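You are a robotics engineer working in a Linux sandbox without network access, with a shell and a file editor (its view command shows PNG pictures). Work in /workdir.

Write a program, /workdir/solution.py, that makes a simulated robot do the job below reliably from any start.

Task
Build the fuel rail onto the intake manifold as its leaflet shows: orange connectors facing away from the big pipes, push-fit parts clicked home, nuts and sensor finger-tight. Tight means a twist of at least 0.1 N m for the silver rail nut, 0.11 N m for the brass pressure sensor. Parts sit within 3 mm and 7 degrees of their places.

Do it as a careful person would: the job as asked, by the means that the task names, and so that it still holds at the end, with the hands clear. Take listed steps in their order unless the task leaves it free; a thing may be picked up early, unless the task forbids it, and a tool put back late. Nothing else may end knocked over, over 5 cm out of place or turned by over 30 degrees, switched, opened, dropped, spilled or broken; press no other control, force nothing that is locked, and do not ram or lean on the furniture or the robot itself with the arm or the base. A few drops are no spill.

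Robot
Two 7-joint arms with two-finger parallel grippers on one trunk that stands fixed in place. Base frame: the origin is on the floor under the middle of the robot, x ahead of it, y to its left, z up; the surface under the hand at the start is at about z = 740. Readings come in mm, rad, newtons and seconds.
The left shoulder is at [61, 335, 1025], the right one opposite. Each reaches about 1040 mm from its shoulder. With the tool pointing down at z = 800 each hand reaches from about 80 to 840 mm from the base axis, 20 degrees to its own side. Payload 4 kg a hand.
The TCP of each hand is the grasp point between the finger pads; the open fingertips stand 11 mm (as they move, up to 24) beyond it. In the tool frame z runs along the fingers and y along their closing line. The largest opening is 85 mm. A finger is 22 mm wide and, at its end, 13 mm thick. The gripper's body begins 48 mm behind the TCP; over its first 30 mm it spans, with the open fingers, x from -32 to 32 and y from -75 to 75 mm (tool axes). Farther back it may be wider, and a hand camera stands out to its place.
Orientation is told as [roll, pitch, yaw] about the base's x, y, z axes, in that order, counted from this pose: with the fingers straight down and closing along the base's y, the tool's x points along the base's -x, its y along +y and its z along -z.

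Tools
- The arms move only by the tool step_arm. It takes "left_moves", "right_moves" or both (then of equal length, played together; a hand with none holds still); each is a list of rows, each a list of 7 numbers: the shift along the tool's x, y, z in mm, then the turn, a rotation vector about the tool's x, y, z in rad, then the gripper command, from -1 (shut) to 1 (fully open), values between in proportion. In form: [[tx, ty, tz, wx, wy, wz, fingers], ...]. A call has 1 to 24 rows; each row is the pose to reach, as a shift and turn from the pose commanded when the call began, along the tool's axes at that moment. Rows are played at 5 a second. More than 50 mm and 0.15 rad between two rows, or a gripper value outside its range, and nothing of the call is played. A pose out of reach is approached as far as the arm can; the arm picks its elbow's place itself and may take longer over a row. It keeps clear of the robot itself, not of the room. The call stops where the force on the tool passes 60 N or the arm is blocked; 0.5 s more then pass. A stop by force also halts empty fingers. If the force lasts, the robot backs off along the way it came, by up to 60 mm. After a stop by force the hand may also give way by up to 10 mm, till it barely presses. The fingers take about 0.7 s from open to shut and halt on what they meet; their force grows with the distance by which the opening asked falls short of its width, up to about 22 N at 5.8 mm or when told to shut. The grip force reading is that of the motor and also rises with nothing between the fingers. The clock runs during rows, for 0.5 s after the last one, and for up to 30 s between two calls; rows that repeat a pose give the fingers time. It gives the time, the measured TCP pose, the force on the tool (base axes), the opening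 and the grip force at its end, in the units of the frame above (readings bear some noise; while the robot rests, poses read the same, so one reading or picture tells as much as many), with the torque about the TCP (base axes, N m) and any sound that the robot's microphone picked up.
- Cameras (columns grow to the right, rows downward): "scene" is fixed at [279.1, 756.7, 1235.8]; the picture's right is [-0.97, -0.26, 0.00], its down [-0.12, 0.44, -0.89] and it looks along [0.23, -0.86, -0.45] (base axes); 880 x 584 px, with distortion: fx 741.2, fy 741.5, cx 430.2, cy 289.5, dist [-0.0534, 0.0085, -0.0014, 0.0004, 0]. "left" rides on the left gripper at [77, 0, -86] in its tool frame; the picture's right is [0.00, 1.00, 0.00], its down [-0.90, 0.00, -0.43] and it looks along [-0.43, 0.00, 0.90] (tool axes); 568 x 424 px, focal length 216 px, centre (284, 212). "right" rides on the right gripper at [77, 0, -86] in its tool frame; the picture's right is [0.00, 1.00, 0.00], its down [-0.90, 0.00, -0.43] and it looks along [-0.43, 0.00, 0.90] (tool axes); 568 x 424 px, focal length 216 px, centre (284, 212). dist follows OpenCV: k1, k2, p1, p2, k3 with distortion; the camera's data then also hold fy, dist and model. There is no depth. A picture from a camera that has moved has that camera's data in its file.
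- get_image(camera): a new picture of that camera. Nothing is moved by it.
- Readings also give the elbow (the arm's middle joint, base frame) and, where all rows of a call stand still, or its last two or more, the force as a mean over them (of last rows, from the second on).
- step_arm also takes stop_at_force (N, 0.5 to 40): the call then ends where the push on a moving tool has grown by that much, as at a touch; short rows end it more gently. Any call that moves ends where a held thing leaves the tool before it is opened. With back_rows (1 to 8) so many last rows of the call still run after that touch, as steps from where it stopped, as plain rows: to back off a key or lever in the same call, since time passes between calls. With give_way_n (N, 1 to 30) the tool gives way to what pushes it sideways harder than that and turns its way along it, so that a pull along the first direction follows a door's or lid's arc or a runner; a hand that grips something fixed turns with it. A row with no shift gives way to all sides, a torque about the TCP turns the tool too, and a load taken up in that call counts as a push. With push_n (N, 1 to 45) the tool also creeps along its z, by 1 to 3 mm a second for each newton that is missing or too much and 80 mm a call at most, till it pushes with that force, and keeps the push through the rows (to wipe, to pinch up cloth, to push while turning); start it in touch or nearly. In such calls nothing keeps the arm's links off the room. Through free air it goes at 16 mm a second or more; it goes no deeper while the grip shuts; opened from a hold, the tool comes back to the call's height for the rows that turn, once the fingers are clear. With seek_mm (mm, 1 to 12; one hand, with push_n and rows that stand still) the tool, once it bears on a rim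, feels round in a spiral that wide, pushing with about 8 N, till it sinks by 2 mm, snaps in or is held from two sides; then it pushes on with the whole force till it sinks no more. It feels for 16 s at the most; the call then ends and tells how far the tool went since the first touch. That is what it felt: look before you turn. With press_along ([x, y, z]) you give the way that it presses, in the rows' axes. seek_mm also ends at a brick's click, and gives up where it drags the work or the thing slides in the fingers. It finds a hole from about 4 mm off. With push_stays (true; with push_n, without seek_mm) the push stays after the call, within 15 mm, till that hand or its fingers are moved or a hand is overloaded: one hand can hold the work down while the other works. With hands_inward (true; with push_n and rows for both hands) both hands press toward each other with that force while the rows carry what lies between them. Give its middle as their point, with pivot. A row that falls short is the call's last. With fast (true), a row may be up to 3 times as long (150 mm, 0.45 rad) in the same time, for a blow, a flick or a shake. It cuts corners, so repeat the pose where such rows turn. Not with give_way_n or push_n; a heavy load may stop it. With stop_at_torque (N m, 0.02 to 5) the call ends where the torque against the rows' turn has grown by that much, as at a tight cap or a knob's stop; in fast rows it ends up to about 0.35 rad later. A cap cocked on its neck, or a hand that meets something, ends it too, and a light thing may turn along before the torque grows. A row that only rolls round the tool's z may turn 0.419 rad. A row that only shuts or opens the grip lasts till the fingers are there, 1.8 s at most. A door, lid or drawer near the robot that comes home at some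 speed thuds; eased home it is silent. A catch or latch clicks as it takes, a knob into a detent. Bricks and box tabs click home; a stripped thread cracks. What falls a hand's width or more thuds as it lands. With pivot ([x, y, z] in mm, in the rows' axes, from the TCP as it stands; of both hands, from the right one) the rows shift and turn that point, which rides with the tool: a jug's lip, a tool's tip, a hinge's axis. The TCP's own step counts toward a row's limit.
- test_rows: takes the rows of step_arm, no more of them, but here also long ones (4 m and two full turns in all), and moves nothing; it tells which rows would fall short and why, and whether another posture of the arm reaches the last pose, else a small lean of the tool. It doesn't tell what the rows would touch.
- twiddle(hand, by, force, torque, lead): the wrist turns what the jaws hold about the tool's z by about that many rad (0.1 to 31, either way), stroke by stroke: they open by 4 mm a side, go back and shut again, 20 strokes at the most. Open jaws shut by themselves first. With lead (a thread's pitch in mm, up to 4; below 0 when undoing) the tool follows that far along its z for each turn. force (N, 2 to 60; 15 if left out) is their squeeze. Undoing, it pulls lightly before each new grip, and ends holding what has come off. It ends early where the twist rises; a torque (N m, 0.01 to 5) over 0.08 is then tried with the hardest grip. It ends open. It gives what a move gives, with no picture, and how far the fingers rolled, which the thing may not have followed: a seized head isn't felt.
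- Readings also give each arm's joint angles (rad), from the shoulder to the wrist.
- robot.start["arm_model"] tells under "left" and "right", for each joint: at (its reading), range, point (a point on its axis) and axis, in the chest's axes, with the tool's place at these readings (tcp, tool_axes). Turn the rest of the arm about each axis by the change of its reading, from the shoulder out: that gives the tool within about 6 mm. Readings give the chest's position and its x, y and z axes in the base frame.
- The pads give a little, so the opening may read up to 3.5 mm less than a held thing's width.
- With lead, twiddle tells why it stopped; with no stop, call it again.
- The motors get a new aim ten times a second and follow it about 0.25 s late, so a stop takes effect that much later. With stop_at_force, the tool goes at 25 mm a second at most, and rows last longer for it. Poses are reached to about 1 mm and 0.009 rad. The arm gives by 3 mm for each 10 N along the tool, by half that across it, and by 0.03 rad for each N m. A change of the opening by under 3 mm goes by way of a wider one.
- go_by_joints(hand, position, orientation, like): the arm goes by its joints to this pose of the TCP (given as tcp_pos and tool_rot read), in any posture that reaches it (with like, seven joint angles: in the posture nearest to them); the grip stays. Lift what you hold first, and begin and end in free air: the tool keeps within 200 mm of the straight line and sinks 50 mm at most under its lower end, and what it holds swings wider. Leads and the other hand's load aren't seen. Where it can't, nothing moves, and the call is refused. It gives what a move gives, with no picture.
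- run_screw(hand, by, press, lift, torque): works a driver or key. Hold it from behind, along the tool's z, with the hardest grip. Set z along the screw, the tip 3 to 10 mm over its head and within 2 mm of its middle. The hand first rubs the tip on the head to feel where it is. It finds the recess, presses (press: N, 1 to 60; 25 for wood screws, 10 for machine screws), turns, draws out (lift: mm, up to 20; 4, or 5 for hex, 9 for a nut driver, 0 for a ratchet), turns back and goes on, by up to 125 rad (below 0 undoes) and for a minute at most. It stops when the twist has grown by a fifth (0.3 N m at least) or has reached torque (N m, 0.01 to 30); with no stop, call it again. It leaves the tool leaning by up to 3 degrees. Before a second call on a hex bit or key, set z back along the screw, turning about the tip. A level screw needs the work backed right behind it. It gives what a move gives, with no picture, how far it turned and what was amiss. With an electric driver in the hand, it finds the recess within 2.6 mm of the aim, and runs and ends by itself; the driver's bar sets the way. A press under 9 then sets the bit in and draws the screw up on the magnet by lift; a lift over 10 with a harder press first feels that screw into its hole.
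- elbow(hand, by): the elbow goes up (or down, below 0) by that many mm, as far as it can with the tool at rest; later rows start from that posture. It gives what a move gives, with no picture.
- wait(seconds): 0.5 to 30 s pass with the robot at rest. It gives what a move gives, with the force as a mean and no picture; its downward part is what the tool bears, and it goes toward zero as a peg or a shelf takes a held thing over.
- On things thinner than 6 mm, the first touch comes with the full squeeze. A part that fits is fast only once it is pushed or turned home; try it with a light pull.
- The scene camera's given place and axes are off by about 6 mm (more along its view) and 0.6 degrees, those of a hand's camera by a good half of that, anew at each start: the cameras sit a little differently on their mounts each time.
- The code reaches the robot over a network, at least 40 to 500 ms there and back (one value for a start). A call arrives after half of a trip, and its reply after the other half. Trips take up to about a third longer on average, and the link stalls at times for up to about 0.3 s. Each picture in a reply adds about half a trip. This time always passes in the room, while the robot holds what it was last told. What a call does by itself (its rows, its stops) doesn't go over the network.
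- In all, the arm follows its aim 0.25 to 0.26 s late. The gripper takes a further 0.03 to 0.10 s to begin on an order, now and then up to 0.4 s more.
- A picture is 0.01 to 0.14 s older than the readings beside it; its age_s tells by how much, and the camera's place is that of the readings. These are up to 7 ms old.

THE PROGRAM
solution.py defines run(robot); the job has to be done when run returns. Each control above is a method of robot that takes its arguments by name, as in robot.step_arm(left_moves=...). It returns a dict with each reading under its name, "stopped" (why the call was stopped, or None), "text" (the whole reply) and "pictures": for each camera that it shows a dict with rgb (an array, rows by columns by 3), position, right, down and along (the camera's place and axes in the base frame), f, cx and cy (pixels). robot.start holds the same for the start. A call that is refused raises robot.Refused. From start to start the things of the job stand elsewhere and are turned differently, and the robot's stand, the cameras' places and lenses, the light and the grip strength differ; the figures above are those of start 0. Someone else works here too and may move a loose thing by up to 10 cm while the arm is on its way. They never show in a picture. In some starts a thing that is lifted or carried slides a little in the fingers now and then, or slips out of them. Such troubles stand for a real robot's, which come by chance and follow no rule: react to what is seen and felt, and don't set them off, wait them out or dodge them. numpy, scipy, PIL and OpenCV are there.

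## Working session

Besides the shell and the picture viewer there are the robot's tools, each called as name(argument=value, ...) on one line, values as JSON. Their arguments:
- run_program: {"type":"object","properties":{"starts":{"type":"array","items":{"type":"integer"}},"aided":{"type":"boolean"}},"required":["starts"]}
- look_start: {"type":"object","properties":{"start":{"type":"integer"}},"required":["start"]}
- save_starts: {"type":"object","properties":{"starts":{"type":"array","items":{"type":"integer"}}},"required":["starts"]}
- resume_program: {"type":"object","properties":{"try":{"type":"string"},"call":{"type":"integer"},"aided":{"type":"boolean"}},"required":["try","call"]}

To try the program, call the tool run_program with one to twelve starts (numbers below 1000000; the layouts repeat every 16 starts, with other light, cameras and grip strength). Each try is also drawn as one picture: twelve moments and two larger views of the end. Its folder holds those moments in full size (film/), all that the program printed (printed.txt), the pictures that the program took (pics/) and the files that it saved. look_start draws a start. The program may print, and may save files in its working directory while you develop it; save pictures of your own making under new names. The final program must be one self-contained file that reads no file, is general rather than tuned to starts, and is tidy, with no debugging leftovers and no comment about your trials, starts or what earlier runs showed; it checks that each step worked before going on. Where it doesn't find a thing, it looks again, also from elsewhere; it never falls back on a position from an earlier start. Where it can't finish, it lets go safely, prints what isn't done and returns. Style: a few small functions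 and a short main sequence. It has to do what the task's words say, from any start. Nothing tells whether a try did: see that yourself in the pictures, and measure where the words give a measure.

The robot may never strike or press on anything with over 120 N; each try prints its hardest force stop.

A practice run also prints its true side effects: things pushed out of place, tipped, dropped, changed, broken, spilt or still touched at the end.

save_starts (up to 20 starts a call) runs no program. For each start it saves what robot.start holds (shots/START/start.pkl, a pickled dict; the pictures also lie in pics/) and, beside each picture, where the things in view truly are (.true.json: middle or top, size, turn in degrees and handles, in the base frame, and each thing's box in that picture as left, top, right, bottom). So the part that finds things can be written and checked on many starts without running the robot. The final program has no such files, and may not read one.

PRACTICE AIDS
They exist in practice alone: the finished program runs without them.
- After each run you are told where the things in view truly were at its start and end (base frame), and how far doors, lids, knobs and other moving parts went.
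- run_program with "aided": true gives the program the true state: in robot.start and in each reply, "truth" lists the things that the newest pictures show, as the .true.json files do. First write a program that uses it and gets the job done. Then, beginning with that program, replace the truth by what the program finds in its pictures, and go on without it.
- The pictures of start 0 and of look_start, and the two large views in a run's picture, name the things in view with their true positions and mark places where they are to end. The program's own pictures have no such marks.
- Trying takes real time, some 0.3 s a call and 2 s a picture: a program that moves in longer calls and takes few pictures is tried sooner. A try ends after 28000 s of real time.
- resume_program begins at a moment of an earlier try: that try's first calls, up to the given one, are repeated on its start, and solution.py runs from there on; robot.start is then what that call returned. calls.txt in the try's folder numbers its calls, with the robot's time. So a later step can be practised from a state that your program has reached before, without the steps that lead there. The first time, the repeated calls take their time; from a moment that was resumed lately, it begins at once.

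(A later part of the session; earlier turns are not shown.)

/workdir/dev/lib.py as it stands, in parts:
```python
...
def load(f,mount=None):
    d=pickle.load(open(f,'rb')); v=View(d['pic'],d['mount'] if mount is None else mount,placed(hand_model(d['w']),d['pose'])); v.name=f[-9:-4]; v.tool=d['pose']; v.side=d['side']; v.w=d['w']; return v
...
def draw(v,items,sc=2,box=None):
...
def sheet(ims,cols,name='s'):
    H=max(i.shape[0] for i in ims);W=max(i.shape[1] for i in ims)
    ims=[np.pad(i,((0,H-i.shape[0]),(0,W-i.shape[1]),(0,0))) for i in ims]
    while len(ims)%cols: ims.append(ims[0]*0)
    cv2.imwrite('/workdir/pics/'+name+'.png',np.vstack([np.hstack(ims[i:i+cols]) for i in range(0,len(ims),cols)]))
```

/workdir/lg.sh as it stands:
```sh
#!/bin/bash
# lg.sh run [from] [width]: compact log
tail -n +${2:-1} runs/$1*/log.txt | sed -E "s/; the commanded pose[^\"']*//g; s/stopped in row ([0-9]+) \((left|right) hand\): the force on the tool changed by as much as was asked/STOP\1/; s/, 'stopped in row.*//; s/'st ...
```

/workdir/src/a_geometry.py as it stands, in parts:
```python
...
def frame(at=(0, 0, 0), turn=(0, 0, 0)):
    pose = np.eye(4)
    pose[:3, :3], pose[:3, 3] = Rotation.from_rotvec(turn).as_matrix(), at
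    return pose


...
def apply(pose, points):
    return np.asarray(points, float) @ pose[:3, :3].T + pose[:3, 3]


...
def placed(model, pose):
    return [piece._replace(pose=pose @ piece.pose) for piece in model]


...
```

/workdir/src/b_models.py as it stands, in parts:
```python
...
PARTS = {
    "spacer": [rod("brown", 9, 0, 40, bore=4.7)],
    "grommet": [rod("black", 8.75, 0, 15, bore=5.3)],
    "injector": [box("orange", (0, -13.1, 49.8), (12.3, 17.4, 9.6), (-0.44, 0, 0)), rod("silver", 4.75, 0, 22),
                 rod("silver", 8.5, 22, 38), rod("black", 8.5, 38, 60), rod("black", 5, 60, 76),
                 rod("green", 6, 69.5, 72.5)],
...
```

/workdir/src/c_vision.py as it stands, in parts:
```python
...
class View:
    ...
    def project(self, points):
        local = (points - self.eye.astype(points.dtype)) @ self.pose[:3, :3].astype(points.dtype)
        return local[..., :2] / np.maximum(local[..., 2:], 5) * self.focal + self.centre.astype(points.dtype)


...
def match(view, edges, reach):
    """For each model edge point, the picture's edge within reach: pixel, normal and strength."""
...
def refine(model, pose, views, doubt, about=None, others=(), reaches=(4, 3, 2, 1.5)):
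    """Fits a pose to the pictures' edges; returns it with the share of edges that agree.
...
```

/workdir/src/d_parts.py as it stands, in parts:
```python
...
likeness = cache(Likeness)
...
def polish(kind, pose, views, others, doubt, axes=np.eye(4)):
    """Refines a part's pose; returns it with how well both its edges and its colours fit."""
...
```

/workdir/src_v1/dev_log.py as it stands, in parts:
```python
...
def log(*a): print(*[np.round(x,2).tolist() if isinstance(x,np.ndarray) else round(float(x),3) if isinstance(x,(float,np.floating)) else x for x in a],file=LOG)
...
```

```bash
cd /workdir; for s in 0 11; do echo "== $s"; ./lg.sh 018_start$s | grep -E "^[A-Z]|inhand|manifold \[|peck|push|press|\{" | grep -v -E "STOP[0-9]+'\}" | cut -c1-170 | awk '/EXAMINE inj|ASIDE inj/{p=1} p||/TROUBLE|CHECK/' | head -90; done
```

```text
== 0
CHECK spacer [-0.0 -0.6 -1.1] tilt 0.5 yaw 0.0 0.617 
CHECK spacer [-0.1 0.0 0.5] tilt 0.1 yaw 0.0 0.725 
CHECK grommet [-0.2 -0.1 1.0] tilt 0.3 yaw -0.0 0.574 
CHECK grommet [0.1 -0.0 1.6] tilt 0.1 yaw -0.0 0.637 
TROUBLE the fingers did not shut on the grommet
CHECK grommet [-0.1 0.0 0.9] tilt 0.6 yaw -0.0 0.61 
CHECK grommet [-0.1 -0.1 0.3] tilt 1.4 yaw -0.0 0.667 
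TROUBLE the right hand did not get through: out of reach
TROUBLE the left hand did not get through: out of reach
EXAMINE injector [333.6 146.6 748.1] tilt 89.3 yaw -163.1 -> [334.0 147.3 747.4] tilt 89.2 yaw -177.9 0.718
TAKE injector right 17 lean 0.793 1.528
 inhand [-0.09,0.02,0.37] [-0.0,-0.27,-0.1] 0.735
 #301 r 722.0 [336.4 -29.9 767.6] h1.57 l-0.02,-0.00 w 16.9 {"STOP10's line,as far along as the tool got"}
EXAMINE injector [336.9 -59.7 748.2] tilt 90.0 yaw 90.0 -> [337.4 -60.1 747.2] tilt 89.1 yaw 161.4 0.709
TAKE injector right 17 lean 29.12 60.0
 inhand [-0.27,0.01,0.13] [0.07,-0.22,0.02] 0.721
 peck [0,0] -1.167 [-0.46,0.49]
EXAMINE injector [434.7 178.0 744.7] tilt 0.0 yaw 90.1 -> [441.9 202.1 771.4] tilt 2.0 yaw -20.4 0.158
TROUBLE no injector lies where one was seen
SURVEY [523.9 0.6 739.4] tilt 0.0 yaw -89.5 
 #361 r 875.6 [703.6 5.5 844.8] h3.13 w 85.1 {'right hand out of reach,approached as far as the arm can': 'row 4 (row 4: joint 4 at its end (1 is at the shoulder); short 
 #362 r 876.7 [702.4 12.4 845.0] h3.13 w 85.1 {'right hand out of reach,approached as far as the arm can': 'row 1 (row 1: joint 4 at its end (1 is at the shoulder); short
 #363 r 877.8 [701.3 16.6 843.8] h3.13 l-0.01,-0.01 w 85.1 {'right hand out of reach,approached as far as the arm can': 'row 1 (row 1: joint 4 at its end (1 is at the sho
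TROUBLE the right hand did not get through: out of reach
 #364 r 880.2 [699.9 15.7 866.2] h3.13 l-0.02,-0.01 w 85.1 Mz -0.03 {'right hand out of reach,approached as far as the arm can': 'row 6 (row 6: joint 4 at its end (1 is a
SURVEY [524.0 0.5 739.5] tilt 0.0 yaw -89.5 
EXAMINE injector [434.0 276.8 747.7] tilt 89.1 yaw -40.5 -> [435.0 276.8 748.3] tilt 89.7 yaw -51.5 0.699
TAKE injector left 17 lean 0.273 2.835
 inhand [0.14,0.05,0.99] [-0.01,-0.78,-0.1] 0.553
 #406 l 990.1 [364.1 -30.7 769.0] h-1.57 l0.05,-0.00 w 16.7 {"STOP10's line,as far along as the tool got"}
EXAMINE injector [363.1 -59.7 748.2] tilt 90.0 yaw -146.3 -> [362.2 -60.0 748.1] tilt 89.6 yaw -167.6 0.689
TAKE injector left 17 lean 44.639 45.0
 inhand [-0.14,-0.01,-0.62] [-0.26,3.31,0.28] 0.561
 peck [0,0] -0.689 [-0.08,0.31]
EXAMINE injector [434.7 178.0 744.7] tilt 0.0 yaw 60.1 -> [433.8 177.1 745.4] tilt 0.8 yaw 12.3 0.607
TAKE injector left 17 lean 0.839 0.032
 inhand [-0.12,0.01,1.53] [0.21,-0.18,0.01] 0.561
 manifold [0.11,-0.19,-0.05] 1.745 0.727
 #442 l 1068.6 [523.8 48.0 824.1] h-3.13 w 16.8 Mz -0.03 {"STOP17's line,as far along as the tool got"}
 peck [0,0] 2.452 [0.31,-0.43]
 #443 l 1070.6 [524.4 48.4 823.0] h-3.13 w 16.8 {"STOP6's line,as far along as the tool got",'heard': 'snap'}
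 push 1.352
CHECK injector [-0.0 -0.1 0.4] tilt 0.4 yaw -0.6 0.421 snap
EXAMINE injector [351.0 54.2 747.3] tilt 89.1 yaw 154.0 -> [351.3 54.9 747.4] tilt 89.4 yaw 128.8 0.68
TAKE injector right 17 lean 29.37 60.0
 #461 r 1109.2 [353.6 88.9 797.4] h1.54 l0.01,0.51 w 0.2 {'stopped in row 1 (right hand): the held thing left the tool'}
TROUBLE the right hand did not get through: stopped in row 1 (right hand): the held thing left the tool
== 11
CHECK spacer [0.3 -0.0 -1.8] tilt 0.4 yaw 0.0 0.637 
CHECK spacer [0.2 0.0 -1.2] tilt 1.1 yaw -0.0 0.622 
CHECK grommet [-0.2 0.1 1.3] tilt 1.0 yaw 0.0 0.631 
CHECK grommet [-0.1 -0.1 1.2] tilt 1.0 yaw -0.1 0.587 
CHECK grommet [0.2 0.0 0.1] tilt 1.3 yaw 0.1 0.519 
CHECK grommet [0.2 -0.0 -0.1] tilt 1.0 yaw 0.1 0.723 
EXAMINE injector [454.5 19.7 744.6] tilt 5.0 yaw -174.5 -> [453.4 19.8 744.0] tilt 6.1 yaw -175.9 0.51
TAKE injector left 17 lean 15.411 14.823
 inhand [0.02,-0.03,-0.0] [-0.05,0.22,-0.04] 0.524
 manifold [-0.02,0.3,0.05] -0.81 0.73
 #196 l 406.6 [501.1 54.4 823.1] h-0.00 l-0.26,-0.00 w 16.9 {"STOP17's line,as far along as the tool got",'heard': 'snap'}
 peck [0,0] 0.945 [-0.37,-0.06]
CHECK injector [0.1 -0.7 1.8] tilt 0.8 yaw 13.4 0.463 snap
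EXAMINE injector [355.2 97.8 747.7] tilt 89.2 yaw -141.9 -> [355.2 97.9 747.8] tilt 89.5 yaw -141.2 0.722
TAKE injector left 17 lean 0.531 2.078
 inhand [0.01,-0.13,0.61] [0.01,-0.59,0.25] 0.477
 #213 l 438.9 [335.7 109.9 766.8] h-1.57 l-0.04,0.00 w 17.0 Mz 0.03 {"STOP10's line,as far along as the tool got"}
EXAMINE injector [337.0 80.0 748.2] tilt 90.0 yaw 90.0 -> [336.9 80.1 747.3] tilt 88.9 yaw 115.9 0.665
TAKE injector right 17 lean 28.924 60.0
 inhand [-0.43,0.08,0.05] [0.14,-1.68,0.3] 0.591
 peck [0,0] -0.623 [0.27,0.31]
EXAMINE injector [435.2 277.6 744.7] tilt 0.0 yaw 60.0 -> [446.3 277.0 745.6] tilt 2.3 yaw 47.5 0.069
TROUBLE no injector lies where one was seen
 #265 r 544.3 [574.8 -3.3 902.0] h0.00 w 84.9 {'right hand out of reach,approached as far as the arm can': 'row 6 (row 6: joint 7 at its end (1 is at the shoulder); short
SURVEY [506.2 102.6 739.3] tilt 0.1 yaw -90.0 
EXAMINE injector [452.0 357.7 747.6] tilt 89.7 yaw -90.6 -> [452.7 357.9 748.2] tilt 89.6 yaw -81.2 0.685
TAKE injector left 17 lean 0.448 2.039
 inhand [0.1,0.01,-0.11] [0.0,0.21,-0.16] 0.599
 #291 l 617.4 [336.3 109.5 767.4] h-1.57 l-0.04,-0.01 w 17.1 {"STOP10's line,as far along as the tool got"}
EXAMINE injector [337.0 80.0 748.2] tilt 90.0 yaw 90.0 -> [337.4 80.5 747.1] tilt 89.0 yaw 121.2 0.635
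TAKE injector right 17 lean 28.976 60.0
 inhand [-0.49,0.05,0.15] [0.09,-0.41,0.28] 0.607
 peck [0,0] 0.015 [0.06,0.33]
EXAMINE injector [435.2 277.6 744.7] tilt 0.0 yaw 60.0 -> [450.4 248.0 771.7] tilt 1.3 yaw -172.8 0.081
TROUBLE no injector lies where one was seen
 #345 r 720.3 [498.8 36.0 905.4] h-0.00 w 85.1 {'right hand out of reach,approached as far as the arm can': 'row 3 (row 3: joint 6,7 at its end (1 is at the shoulder); sh
 #346 r 721.2 [507.2 34.1 904.8] h0.01 w 85.1 Mz 0.03 {'right hand out of reach,approached as far as the arm can': 'row 1 (row 1: joint 6,7 at its end (1 is at the should
 #347 r 722.0 [515.3 33.5 904.6] h0.02 w 85.1 Mz -0.03 {'right hand out of reach,approached as far as the arm can': 'row 1 (row 1: joint 6,7 at its end (1 is at the shoul
```

```bash
cd /workdir; head -5 runs/018_start7/calls.txt | cut -c1-200; ls -l --time-style=full-iso runs/018_start7/v*.pkl | awk 'NR%14==1{print $7,$9}'; ls -l --time-style=full-iso runs/018_start*/film.png | awk '{print $7,$9}'; python3 - <<'E'
import re
for s in (7,):
    L=open(f'/workdir/runs/018_start{s}/log.txt').read().split('\n')
    t=0;last=0;out=[]
    for l in L:
        m=re.match(r'\s+#(\d+) [lr] ([\d.]+)',l)
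        if m: t=float(m[2]); n=m[1]
        elif re.match(r'[A-Z]',l): out.append('%s:%s %d(#%s)'%(l[:2],l.split()[1][:3],t,n))
    print(' | '.join(out))
E
```

```text
1 5.4 s step_arm
2 8.3 s step_arm
3 13.1 s step_arm
4 15.9 s step_arm
5 16.2 s get_image
11:23:37.059584339 runs/018_start7/v0005.pkl
11:25:36.085649782 runs/018_start7/v0038.pkl
11:29:32.516772421 runs/018_start7/v0078.pkl
11:31:45.910075877 runs/018_start7/v0130.pkl
11:34:13.042020459 runs/018_start7/v0166.pkl
11:36:04.956863359 runs/018_start7/v0220.pkl
11:39:24.693792469 runs/018_start7/v0303.pkl
11:41:02.321871448 runs/018_start7/v0344.pkl
11:44:51.917092620 runs/018_start7/v0392.pkl
11:48:11.468943617 runs/018_start7/v0452.pkl
11:50:15.148561130 runs/018_start7/v0484.pkl
11:54:39.063865166 runs/018_start7/v0596.pkl
11:57:04.368680716 runs/018_start7/v0633.pkl
12:00:59.468699896 runs/018_start7/v0697.pkl
12:04:15.795127421 runs/018_start7/v0758.pkl
12:06:54.790632586 runs/018_start7/v0793.pkl
12:09:21.199374999 runs/018_start7/v0827.pkl
12:11:52.939654609 runs/018_start7/v0861.pkl
00:00:00.000000000 runs/018_start0/film.png
00:00:00.000000000 runs/018_start11/film.png
00:00:00.000000000 runs/018_start12/film.png
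00:00:00.000000000 runs/018_start7/film.png
CA:[-0 44(#16) | CA:[-0 79(#29) | SU:[56 125(#54) | EX:spa 165(#60) | TA:spa 165(#60) | CH:spa 196(#74) | EX:spa 213(#81) | TA:spa 213(#81) | CH:spa 242(#95) | EX:gro 254(#101) | TA:gro 254(#101) | CH:gro 281(#116) | EX:gro 293(#122) | TR:no 293(#122) | SU:[56 347(#151) | EX:gro 387(#157) | TA:gro 387(#157) | CH:gro 413(#170) | EX:gro 424(#176) | TA:gro 424(#176) | CH:gro 453(#192) | EX:gro 470(#199) | TA:gro 470(#199) | CH:gro 494(#212) | EX:inj 511(#219) | TA:inj 511(#219) | EX:inj 575(#257) | TA:inj 575(#257) | CH:inj 603(#271) | EX:inj 620(#277) | TA:inj 620(#277) | EX:inj 657(#294) | TA:inj 657(#294) | EX:inj 706(#315) | TR:no 706(#315) | SU:[56 764(#345) | EX:inj 803(#351) | EX:dam 824(#357) | AS:dam 824(#357) | TA:dam 824(#357) | EX:inj 863(#374) | TA:inj 863(#374) | EX:inj 907(#393) | TA:inj 907(#393) | EX:inj 949(#413) | TA:inj 949(#413) | CH:inj 976(#425) | EX:inj 986(#431) | TA:inj 986(#431) | EX:inj 1033(#451) | TR:no 1033(#451) | SU:[56 1084(#479) | EX:inj 1117(#485) | TA:inj 1117(#485) | TR:the 1243(#569) | SU:[56 1299(#597) | EX:inj 1340(#603) | TA:inj 1340(#603) | TR:the 1351(#609) | SU:[56 1402(#636) | EX:inj 1436(#642) | TA:inj 1436(#642) | EX:inj 1499(#672) | TA:inj 1499(#672) | CH:inj 1538(#689) | EX:inj 1552(#696) | TA:inj 1552(#696) | EX:inj 1594(#715) | TA:inj 1594(#715) | CH:inj 1623(#728) | EX:rai 1635(#734) | TA:rai 1635(#734) | TR:the 1668(#749) | SU:[56 1722(#777) | TR:the 1766(#784) | SU:[56 1816(#809) | TR:the 1860(#816) | SU:[56 1911(#841) | TR:the 1955(#848) | SU:[56 2006(#873) | TR:the 2048(#880)
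```

```bash
cd /workdir; ./lg.sh 018_start7 1 175 | awk '/CHECK grommet/{n++} n==1' | head -40; for s in 0 7 11 12; do echo == $s; grep -E "TROUBLE|out of reach" runs/018_start$s/log.txt | sed -E "s/F \[.*Mz//; s/out of reach, approached as far as the arm can//; s/\(1 is at the shoulder\)//" | cut -c1-210 | awk '/TROUBLE/{print; p=0; next} !p{print; p=1}'; done
```

```text
CHECK grommet [-0.0 0.0 1.3] tilt 0.6 yaw 0.1 0.551 
 #118 r 286.9 [336.9 -65.3 818.0] h0.73 w 25.5 
 #119 look r
 #120 r 290.1 [418.3 -155.5 818.0] h0.74 w 25.5 Mz 0.03 
 #121 look r
 #122 r 293.2 [398.3 -88.6 818.0] h0.73 w 25.5 
 #123 look r
EXAMINE grommet [376.4 -109.5 739.5] tilt 0.0 yaw 49.8 -> [376.8 -109.4 739.4] tilt 0.0 yaw -0.0 0.181
TROUBLE no grommet lies where one was seen
 #124 r 295.2 [398.3 -88.2 817.8] h0.73 w 33.8 
 #125 r 297.9 [398.5 -88.5 859.2] h0.73 w 33.8 Mz -0.03 
 #126 r 299.3 [398.4 -88.5 859.3] h0.73 w 85.2 Mz 0.03 
 #127 r 302.9 [354.6 -164.5 906.1] h0.00 w 85.2 
 #128 look r
 #129 r 306.4 [489.9 -164.1 904.7] h0.00 w 85.2 
 #130 look r
 #131 r 309.9 [631.3 -155.1 906.1] h0.00 w 85.2 
 #132 look r
 #133 r 313.5 [589.7 -314.5 906.3] h0.00 w 85.2 
 #134 look r
 #135 r 316.7 [477.9 -315.2 904.6] h-0.00 w 85.2 
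 #136 look r
 #137 r 320.1 [353.6 -315.5 901.0] h-0.00 w 85.2 
 #138 look r
 #139 l 322.3 [378.3 489.1 1060.5] h0.00 w 85.2 
 #140 r 326.0 [380.2 -488.4 1060.7] h0.00 w 85.2 
 #141 l 330.2 [354.0 -15.6 904.0] h0.00 w 84.9 
 #142 look l
 #143 l 333.8 [490.0 -15.0 902.7] h0.00 w 84.9 Mz 0.04 
 #144 look l
 #145 l 337.3 [630.5 3.0 905.3] h0.00 w 84.9 Mz -0.03 
 #146 look l
 #147 l 340.9 [611.1 175.3 904.0] h0.00 w 84.9 Mz 0.03 
 #148 look l
 #149 l 344.2 [480.1 177.2 903.7] h0.00 w 84.9 
 #150 look l
 #151 l 347.6 [353.3 166.2 905.0] h0.00 w 84.9 
 #152 look l
manifold agreement 0.771
rail agreement 0.675
== 0
TROUBLE the fingers did not shut on the grommet
  #223 r 512.2 [704.7 -3.4 856.7] h3.13  w 25.6   -0.02 {'right hand ': 'row 4 (row 4: joint 4 at its end ; short by 30.0 mm and 0.0 rad)'}
TROUBLE the right hand did not get through: out of reach
  #227 r 517.4 [699.6 10.7 877.4] h3.13 l-0.02,-0.02 w 33.8   -0.03 {'right hand ': 'row 6 (row 6: joint 4 at its end ; short by 6.0 mm and 0.0 rad)'}
TROUBLE the left hand did not get through: out of reach
  #259 l 610.0 [677.6 -36.2 904.0] h-2.97 l-0.02,0.01 w 85.3   0.03 {'left hand ': 'row 6 (row 6: joint 4 at its end ; short by 6.0 mm and 0.0 rad)'}
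TROUBLE no injector lies where one was seen
  #361 r 875.6 [703.6 5.5 844.8] h3.13  w 85.1   0.02 {'right hand ': 'row 4 (row 4: joint 4 at its end ; short by 21.0 mm and 0.0 rad)'}
TROUBLE the right hand did not get through: out of reach
  #364 r 880.2 [699.9 15.7 866.2] h3.13 l-0.02,-0.01 w 85.1   -0.03 {'right hand ': 'row 6 (row 6: joint 4 at its end ; short by 5.0 mm and 0.0 rad)'}
TROUBLE the right hand did not get through: stopped in row 1 (right hand): the held thing left the tool; the commanded pose is now the measured one
== 7
TROUBLE no grommet lies where one was seen
TROUBLE no injector lies where one was seen
TROUBLE no injector lies where one was seen
TROUBLE the thing found no way in
TROUBLE the fingers did not shut on the injector
TROUBLE the manifold is not where it was
  #782 r 1764.8 [719.9 -47.0 877.0] h1.57  w 85.2   0.01 {'right hand ': 'row 5 (row 5: joint 4 at its end ; short by 15.0 mm and 0.0 rad)'}
TROUBLE the right hand did not get through: out of reach
  #785 r 1769.4 [720.2 -50.5 902.3] h1.57 l-0.02,-0.00 w 85.2   -0.01 {'right hand ': 'row 7 (row 7: joint 4 at its end ; short by 5.0 mm and 0.0 rad)'}
TROUBLE the right hand did not get through: out of reach
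  #817 r 1863.1 [721.4 -49.8 897.4] h1.57 l-0.02,-0.00 w 85.2   0.04 {'right hand ': 'row 6 (row 6: joint 4 at its end ; short by 5.0 mm and 0.0 rad)'}
TROUBLE the right hand did not get through: out of reach
  #849 r 1957.8 [722.9 -50.0 892.2] h1.57 l-0.02,-0.01 w 85.2   -0.01 {'right hand ': 'row 5 (row 5: joint 4 at its end ; short by 5.0 mm and 0.0 rad)'}
TROUBLE the right hand did not get through: out of reach
== 11
TROUBLE no injector lies where one was seen
  #265 r 544.3 [574.8 -3.3 902.0] h0.00  w 84.9   -0.01 {'right hand ': 'row 6 (row 6: joint 7 at its end ; short by 5.0 mm and 0.0 rad)'}
TROUBLE no injector lies where one was seen
  #345 r 720.3 [498.8 36.0 905.4] h-0.00  w 85.1   0.01 {'right hand ': 'row 3 (row 3: joint 6, 7 at its end ; short by 26.0 mm and 0.0 rad)'}
== 12
  #134 r 305.2 [190.3 271.1 842.7] h2.13  w 25.7   -0.02 {'right hand ': 'row 14 (row 14: the arm would meet the other arm; short by 4.0 mm and 0.017 rad)'}
TROUBLE no injector lies where one was seen
  #392 r 822.0 [293.4 360.4 821.4] h2.03  w 24.7   0.0 {'right hand ': 'row 5 (row 5: joint 4 at its end ; short by 17.0 mm and 0.0 rad)'}
TROUBLE the right hand did not get through: out of reach
  #396 r 827.5 [297.4 358.9 850.8] h2.04 l-0.01,-0.02 w 33.0   0.01 {'right hand ': 'row 8 (row 8: joint 4 at its end ; short by 6.0 mm and 0.0 rad)'}
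TROUBLE the right hand did not get through: out of reach
  #462 r 1009.6 [294.0 360.3 819.5] h2.03  w 85.3   0.01 {'right hand ': 'row 5 (row 5: joint 4 at its end ; short by 20.0 mm and 0.0 rad)'}
TROUBLE the right hand did not get through: out of reach
  #465 r 1015.2 [297.3 358.2 854.4] h2.04 l-0.01,-0.02 w 85.3   0.0 {'right hand ': 'row 9 (row 9: joint 4 at its end ; short by 5.0 mm and 0.0 rad)'}
TROUBLE the right hand did not get through: out of reach
  #499 r 1107.5 [296.9 359.5 848.3] h2.03 l-0.01,-0.02 w 85.3   0.02 {'right hand ': 'row 2 (row 2: joint 4 at its end ; short by 30.0 mm and 0.0 rad)'}
```

```bash
cd /workdir; ./lg.sh 018_start7 1 150 | awk '/#48[5-9] /{p=1} /TROUBLE the thing/{exit} p' | grep -v -E "^ #(5[1-6][0-9])" | head -50; ./lg.sh 018_start7 1 150 | grep -A22 "#603 "; ./lg.sh 018_start7 1 170 | grep -A28 "#734 "; python3 dev/v.py 018_start7 1 3 119@376,-109,745,50 121@376,-109,745,50 123@376,-109,745,50 >/dev/null; cat dev/v.py
```

```text
 #485 l 1117.2 [463.8 23.9 819.5] h0.82 w 85.0 
 #486 look l
EXAMINE injector [468.5 30.8 747.9] tilt 89.8 yaw -37.2 -> [468.6 31.1 748.0] tilt 89.6 yaw -28.5 0.716
TAKE injector left 12 lean 27.144 63.008
 #487 l 1121.3 [463.8 23.8 819.5] h0.82 w 20.3 
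 #488 l 1126.4 [429.7 -7.7 816.0] h-1.19 l-0.25,-0.18 w 20.3 
 #489 l 1129.9 [412.1 -24.7 813.9] h-2.30 l-0.39,-0.27 w 20.3 
 #490 l 1132.3 [412.2 -25.3 776.9] h-2.30 l-0.39,-0.27 w 20.3 
 #491 l 1134.1 [412.1 -25.4 768.4] h-2.30 l-0.39,-0.27 w 20.3 
 #492 l 1135.3 [411.9 -25.7 768.8] h-2.29 l-0.39,-0.28 w 13.1 Mz -0.03 
 #493 l 1137.6 [412.2 -25.7 798.1] h-2.29 l-0.39,-0.27 w 13.0 Mz -0.05 
 #494 l 1142.7 [475.6 -104.9 863.0] h-1.53 l-0.17,0.93 w 13.0 Mz -0.06 
 #495 l 1144.5 [482.4 -115.5 858.2] h-1.44 l-0.14,1.09 w 13.0 
 #496 look l
 inhand [-0.14,0.03,1.04] [-0.05,2.75,-0.05] 0.713
 #497 l 1146.2 [481.6 -114.9 848.4] h-1.43 l-0.15,1.09 w 13.0 
 #498 l 1147.8 [481.8 -115.6 847.0] h-1.43 l-0.15,1.09 w 13.0 {"STOP4's line,as far along as the tool got"}
 peck [0,0] 10.141 [-0.76,-0.5]
 #499 l 1148.8 [481.7 -115.7 850.0] h-1.43 l-0.14,1.09 w 13.0 
 #500 l 1149.9 [482.0 -115.7 849.1] h-1.45 l-0.14,1.09 w 13.0 
 #501 l 1151.5 [481.8 -115.5 847.1] h-1.45 l-0.14,1.09 w 13.0 {"STOP4's line,as far along as the tool got"}
 peck [0,0] 10.241 [0.05,-0.05]
 #502 l 1152.5 [481.9 -115.6 850.1] h-1.45 l-0.14,1.09 w 13.0 
 #503 l 1153.6 [483.8 -114.7 849.7] h-1.44 l-0.14,1.09 w 13.0 Mz -0.03 
 #504 l 1155.3 [483.4 -114.2 846.8] h-1.43 l-0.15,1.09 w 13.0 {"STOP4's line,as far along as the tool got"}
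 peck [0.56,0.7] 9.941 [0.9,0.91]
 #505 l 1156.3 [483.3 -113.9 849.9] h-1.43 l-0.15,1.09 w 13.0 
 #506 l 1157.3 [482.2 -114.8 848.6] h-1.44 l-0.14,1.09 w 13.0 
 #507 l 1159.0 [482.1 -114.7 846.7] h-1.44 l-0.14,1.09 w 13.0 {"STOP4's line,as far along as the tool got"}
 peck [-0.7,0.56] 9.841 [-0.65,0.46]
 #508 l 1160.0 [481.9 -114.7 849.2] h-1.44 l-0.14,1.09 w 13.0 Mz 0.03 
 #509 l 1161.0 [481.8 -115.5 849.1] h-1.44 l-0.15,1.09 w 13.0 
 peck [-0.56,-0.7] 9.941 [-0.27,-0.53]
 peck [0.7,-0.56] 10.241 [-0.11,-1.17]
 peck [-0.22,1.69] 9.741 [0.4,1.98]
 peck [-1.45,0.88] 9.841 [-1.26,0.53]
 peck [-1.59,-0.59] 10.141 [-1.89,-0.56]
 peck [-0.53,-1.61] 9.941 [-0.47,-1.68]
 peck [0.93,-1.42] 10.041 [0.58,-1.46]
 peck [1.69,-0.16] 10.141 [2.05,0.35]
 peck [1.18,1.22] 9.941 [0.36,1.57]
 peck [-2.23,1.34] 9.941 [-1.73,2.1]
 peck [-2.57,-0.41] 10.041 [-2.83,-0.88]
 peck [-1.71,-1.96] 10.241 [-1.02,-2.56]
 peck [-0.05,-2.6] 10.141 [0.27,-3.58]
 peck [1.64,-2.02] 10.241 [0.88,-0.88]
 peck [2.55,-0.5] 9.941 [2.89,-1.07]
 peck [2.27,1.26] 9.841 [2.69,1.32]
 peck [0.93,2.43] 9.841 [0.87,2.26]
 peck [-0.85,2.46] 9.841 [-0.8,3.04]
 #603 r 1340.0 [462.1 25.6 819.0] h0.84 w 84.0 Mz -0.04 
 #604 look r
EXAMINE injector [467.7 31.3 747.6] tilt 89.6 yaw -3.9 -> [468.3 31.5 747.6] tilt 89.8 yaw -35.4 0.713
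TAKE injector right 12 lean 0.217 1.821
 #605 r 1343.7 [462.2 25.5 819.1] h0.84 w 19.5 
 #606 r 1346.2 [421.5 -21.9 812.8] h0.84 w 19.5 
 #607 r 1348.6 [420.8 -21.0 774.7] h0.84 w 19.5 
 #608 r 1350.3 [421.4 -20.4 767.0] h0.84 w 19.5 Mz 0.03 
 #609 r 1351.5 [421.3 -20.4 767.2] h0.84 w 16.8 
TROUBLE the fingers did not shut on the injector
 #610 r 1353.1 [421.3 -20.4 767.2] h0.84 w 24.6 Mz -0.05 
 #611 r 1355.7 [421.4 -20.6 806.7] h0.83 w 24.6 
 #612 r 1357.4 [421.2 -20.3 807.1] h0.84 w 85.2 
 #613 r 1361.1 [405.4 -114.3 904.6] h0.00 w 85.2 
 #614 look r
 #615 r 1364.3 [540.8 -115.6 904.6] h-0.00 w 85.2 
 #616 look r
 #617 r 1367.8 [681.0 -106.7 904.6] h-0.00 w 85.2 
 #618 look r
 #619 r 1371.2 [638.6 -267.2 904.1] h-0.00 w 85.2 
 #620 look r
 #621 r 1374.4 [529.1 -264.7 903.5] h-0.00 w 85.2 
 #622 look r
 #734 r 1635.5 [695.3 -24.1 832.5] h0.79 w 25.0 
 #735 look r
EXAMINE rail [675.0 -47.5 773.0] tilt 0.1 yaw -90.0 -> [675.2 -47.4 773.0] tilt 0.7 yaw -90.0 0.621
TAKE rail right 20 lean 0.108 0.559
 #736 r 1638.3 [695.4 -24.1 832.7] h0.79 w 27.9 
 #737 r 1641.9 [674.4 -45.6 832.2] h1.57 w 27.9 
 #738 r 1644.3 [675.6 -46.8 794.9] h1.57 w 27.9 Mz -0.04 
 #739 r 1646.2 [676.0 -45.8 786.7] h1.57 w 27.9 
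 #740 r 1647.4 [675.7 -45.8 786.6] h1.57 w 19.3 
 #741 r 1649.6 [675.7 -44.8 816.2] h1.57 w 19.3 F [-0.4,0.3,-3.7] 
 #742 r 1653.4 [569.4 -31.5 880.6] h1.54 w 19.3 F [0.5,-0.7,-3.5] Mz -0.03 
 #743 look r
 inhand [0.3,0.33,0.18] [-0.65,-0.76,-0.04] 0.572
 manifold [-0.48,0.05,-0.04] -2.457 0.24
 #744 r 1656.7 [570.1 -31.5 910.0] h1.54 w 19.3 F [0.2,0.4,-3.8] 
 #745 r 1660.6 [675.4 -45.8 798.6] h1.57 w 19.3 F [1.1,0.5,-4.1] 
 #746 look r
 inhand [0.33,0.21,-0.07] [-1.07,-0.79,0.1] 0.554
 #747 r 1664.4 [675.5 -46.8 786.9] h1.57 l0.02,-0.01 w 19.3 F [-1.4,0.7,-2.6] {"STOP10's line,as far along as the tool got"}
 #748 r 1665.6 [675.8 -46.9 787.7] h1.57 l0.02,-0.01 w 27.5 
 #749 r 1668.1 [675.9 -46.0 821.7] h1.57 l0.02,-0.01 w 27.5 
TROUBLE the manifold is not where it was
 #750 r 1669.3 [675.8 -46.1 821.3] h1.57 l0.02,-0.01 w 35.5 
 #751 r 1672.0 [675.8 -46.1 862.0] h1.57 l0.02,-0.01 w 35.5 Mz 0.06 
 #752 r 1673.4 [675.7 -46.3 861.6] h1.57 l0.02,-0.01 w 85.2 
 #753 r 1678.4 [354.7 -166.0 905.0] h0.01 w 85.2 
 #754 look r
 #755 r 1681.9 [491.3 -166.9 904.1] h-0.00 w 85.2 
 #756 look r
exec(open('/workdir/dev/lib.py').read())
# v.py run scale cols n[@half] ... : crops round the fingertips (or @x,y,z,half)
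d=glob.glob('/workdir/runs/'+sys.argv[1]+'*')[0]; sc=float(sys.argv[2]); ims=[]
for a in sys.argv[4:]:
    n,_,c=a.partition('@'); v=load(d+'/v%04d.pkl'%int(n)); c=list(map(float,c.split(','))) if c else None
    ims.append(draw(v,[],sc,None if not c else (apply(v.tool,(0,0,35)) if len(c)==1 else c[:3],c[-1])))
sheet(ims,int(sys.argv[3]))
```

View /workdir/pics/s.png

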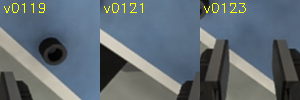

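```bash
cd /workdir; python3 dev/v.py 018_start7 .85 3 119 121 123 486 496 743
```

```text
(no output)
```

View /workdir/pics/s.png

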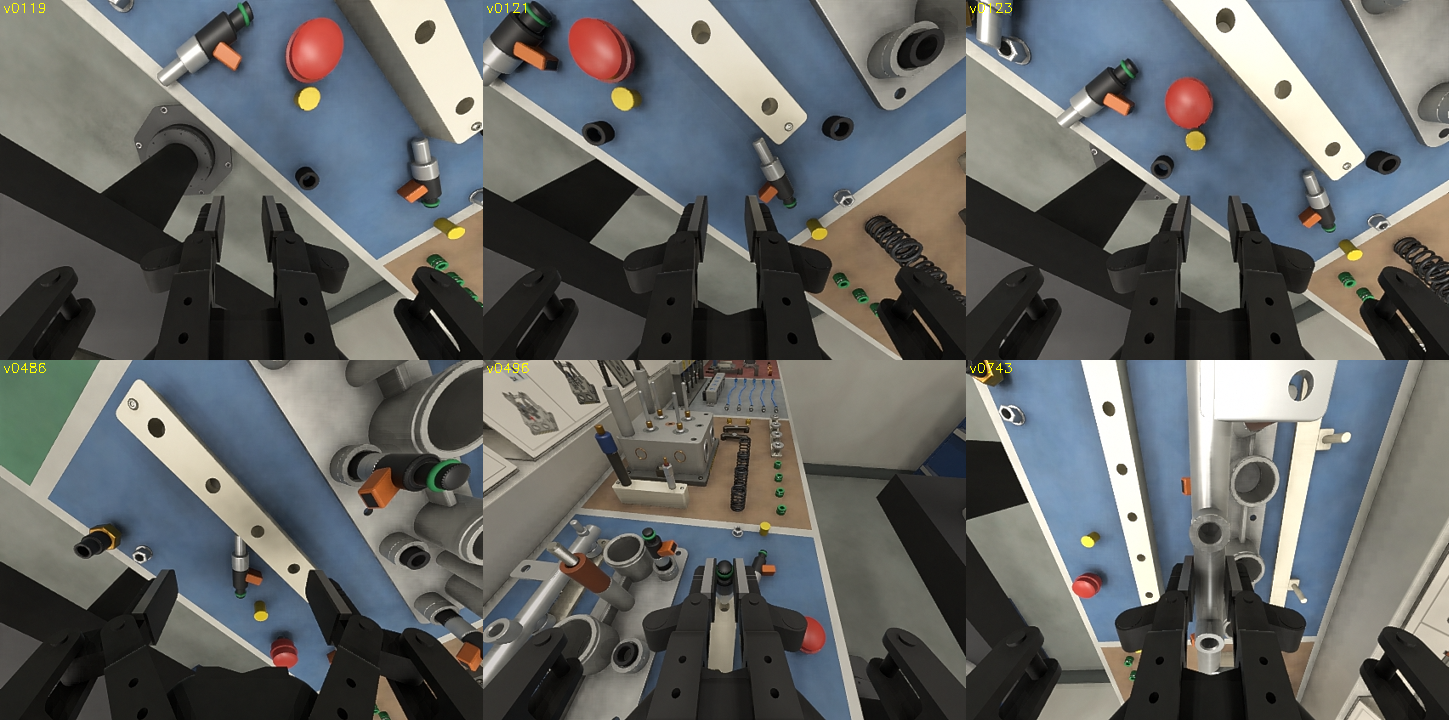

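```bash
cd /workdir; cat > dev/q2.py <<'E'
exec(open('/workdir/dev/lib.py').read())
vs=[load('runs/018_start7/v%04d.pkl'%n) for n in (119,121,123)]
p=frame((376.8,-109.4,739.4)); 
for v in vs: print(likeness('grommet')(p[None],[v]),refine(PARTS['grommet'],p,[v],np.array([2,2,1,.003,.003,.2]))[1], v.rgb[tuple(v.project(apply(p,(7,0,15))).astype(int)[::-1])])
print(polish('grommet',p,vs,[],(2,2,1,.003,.003,.2))[1])
sheet([draw(v,[placed(PARTS['grommet'],p)],5,(p[:3,3],40)) for v in vs],3)
E
python3 dev/q2.py; grep -B3 -A22 "^SURVEY" runs/018_start7/log.txt | head -22;  ./lg.sh 018_start11 1 150 | awk '/#213 /{p=1} /#268 /{exit} p' | grep -v look
```

```text
[0.86376026] 0.83973885 [56 54 51]
[0.01018626] 0.06418616 [ 91 112 135]
[0.01032659] 0.042105265 [ 78  97 116]
0.18395500312755197
  found grommet 0.839
  found nut 0.733
  found nut 0.587
SURVEY [569.4 -32.9 739.2] tilt 0.1 yaw -91.8 
   rail [674.9 -47.5 773.0] tilt 0.5 yaw -90.0 
   injector [462.5 -151.3 746.7] tilt 88.8 yaw -46.4 
   injector [375.6 83.9 754.8] tilt 96.4 yaw 172.3 
   injector [355.3 31.7 748.1] tilt 90.1 yaw 76.6 
   injector [381.8 271.8 747.3] tilt 89.1 yaw 23.8 
   damper [435.9 -35.2 740.0] tilt 0.0 yaw 26.2 
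   sensor [377.5 113.1 739.5] tilt 0.0 yaw 32.2 
   spacer [375.6 -22.8 739.5] tilt 0.1 yaw -99.8 
   spacer [460.9 16.9 739.4] tilt 0.0 yaw -11.8 
   cap [439.4 -264.8 739.7] tilt 0.0 yaw 0.0 
   cap [418.5 -55.5 739.6] tilt 0.0 yaw 23.1 
   grommet [513.1 -192.8 739.3] tilt 0.0 yaw -111.6 
   grommet [603.6 176.9 739.6] tilt 0.0 yaw 5.9 
   grommet [376.4 -109.5 739.5] tilt 0.0 yaw 49.8 
   grommet [380.6 -230.7 739.4] tilt 0.0 yaw -43.0 
   nut [480.0 -258.9 739.7] tilt 0.0 yaw 149.5 
   nut [378.6 80.3 739.6] tilt 0.0 yaw 0.0
  #56 l 158.9 [461.2 77.7 818.1] h-0.06  w 85.3  F [0.6, -0.5, -0.1] Mz 0.02 
 #213 l 438.9 [335.7 109.9 766.8] h-1.57 l-0.04,0.00 w 17.0 Mz 0.03 {"STOP10's line,as far along as the tool got"}
 #214 l 440.1 [336.5 109.9 766.7] h-1.57 l-0.04,0.00 w 24.6 
 #215 l 442.4 [336.0 109.6 802.0] h-1.57 l-0.04,0.00 w 24.6 Mz -0.03 
 #216 l 448.2 [380.1 492.3 1062.0] h-0.00 w 24.6 
 #217 r 452.9 [276.7 116.5 822.2] h1.57 w 26.0 
 #219 r 455.7 [396.9 118.3 821.6] h1.57 w 26.0 
 #221 r 458.5 [336.4 148.7 821.0] h1.57 w 26.0 
EXAMINE injector [337.0 80.0 748.2] tilt 90.0 yaw 90.0 -> [336.9 80.1 747.3] tilt 88.9 yaw 115.9 0.665
TAKE injector right 17 lean 28.924 60.0
 #223 r 460.8 [336.4 148.9 821.4] h1.57 w 25.0 
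 #224 r 463.5 [337.2 114.7 811.4] h1.56 l0.01,0.50 w 25.0 Mz -0.03 
 #225 r 465.8 [337.7 113.8 773.3] h1.56 l0.01,0.50 w 25.0 Mz -0.03 
 #226 r 467.2 [336.9 113.2 766.9] h1.56 l0.01,0.50 w 25.0 
 #227 r 468.4 [336.9 113.2 767.1] h1.56 l0.01,0.50 w 16.9 
 #228 r 470.5 [337.2 113.5 795.9] h1.56 l0.01,0.50 w 16.9 
 #229 r 475.5 [424.2 261.0 811.6] h1.04 l-0.53,-0.90 w 16.9 
 #230 r 476.3 [424.9 261.3 811.1] h1.04 l-0.53,-0.90 w 16.9 
 inhand [-0.43,0.08,0.05] [0.14,-1.68,0.3] 0.591
 #232 r 477.5 [426.0 261.0 801.4] h1.04 l-0.53,-0.90 w 16.9 Mz 0.03 
 #233 r 479.9 [425.6 261.3 789.5] h1.04 l-0.53,-0.90 w 16.9 
 peck [0,0] -0.623 [0.27,0.31]
 #234 r 480.9 [425.7 261.3 789.6] h1.04 l-0.53,-0.90 w 24.3 
 #235 r 483.2 [424.3 261.5 824.4] h1.04 l-0.53,-0.90 w 25.0 
 #236 r 490.0 [380.1 -490.2 1060.9] h-0.00 w 24.3 
 #237 r 491.2 [379.8 -490.4 1059.8] h0.00 w 24.3 
 #238 l 495.9 [379.4 260.8 835.7] h1.83 w 24.6 Mz 0.06 
 #240 l 498.7 [493.6 294.7 835.2] h1.83 w 24.6 
 #242 l 501.3 [428.0 307.2 838.0] h1.83 w 24.6 
EXAMINE injector [435.2 277.6 744.7] tilt 0.0 yaw 60.0 -> [446.3 277.0 745.6] tilt 2.3 yaw 47.5 0.069
TROUBLE no injector lies where one was seen
 #244 l 504.2 [428.1 307.2 838.1] h1.83 w 32.9 
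 #245 l 506.6 [428.5 305.1 878.9] h1.83 w 32.9 
 #246 l 508.0 [428.4 305.0 878.6] h1.83 w 84.6 
 #247 l 513.3 [304.6 134.8 904.4] h0.00 w 84.6 
 #249 l 516.3 [443.0 134.2 904.3] h0.00 w 84.6 
 #251 l 519.4 [578.4 152.5 903.2] h0.00 w 84.6 
 #253 l 522.4 [561.8 324.9 904.2] h-0.00 w 84.6 Mz 0.04 
 #255 l 525.2 [434.4 324.8 903.8] h-0.00 w 84.6 
 #257 l 528.0 [304.2 312.5 905.5] h-0.00 w 84.6 Mz -0.03 
 #259 r 529.9 [380.1 -490.3 1059.8] h0.00 w 84.9 
 #260 l 533.4 [378.6 490.7 1061.4] h-0.00 w 84.6 
 #261 r 538.6 [308.4 -15.5 904.1] h0.00 w 84.9 
 #263 r 541.4 [441.6 -16.2 904.2] h0.00 w 84.9 Mz -0.03 
 #265 r 544.3 [574.8 -3.3 902.0] h0.00 w 84.9 {'right hand out of reach,approached as far as the arm can': 'row 6 (row 6: joint 7 at its end (1 is at 
 #266 r 545.3 [578.2 -4.8 905.0] h0.01 w 84.9 
 #267 r 546.5 [578.2 -4.8 904.8] h0.01 w 84.9 
```

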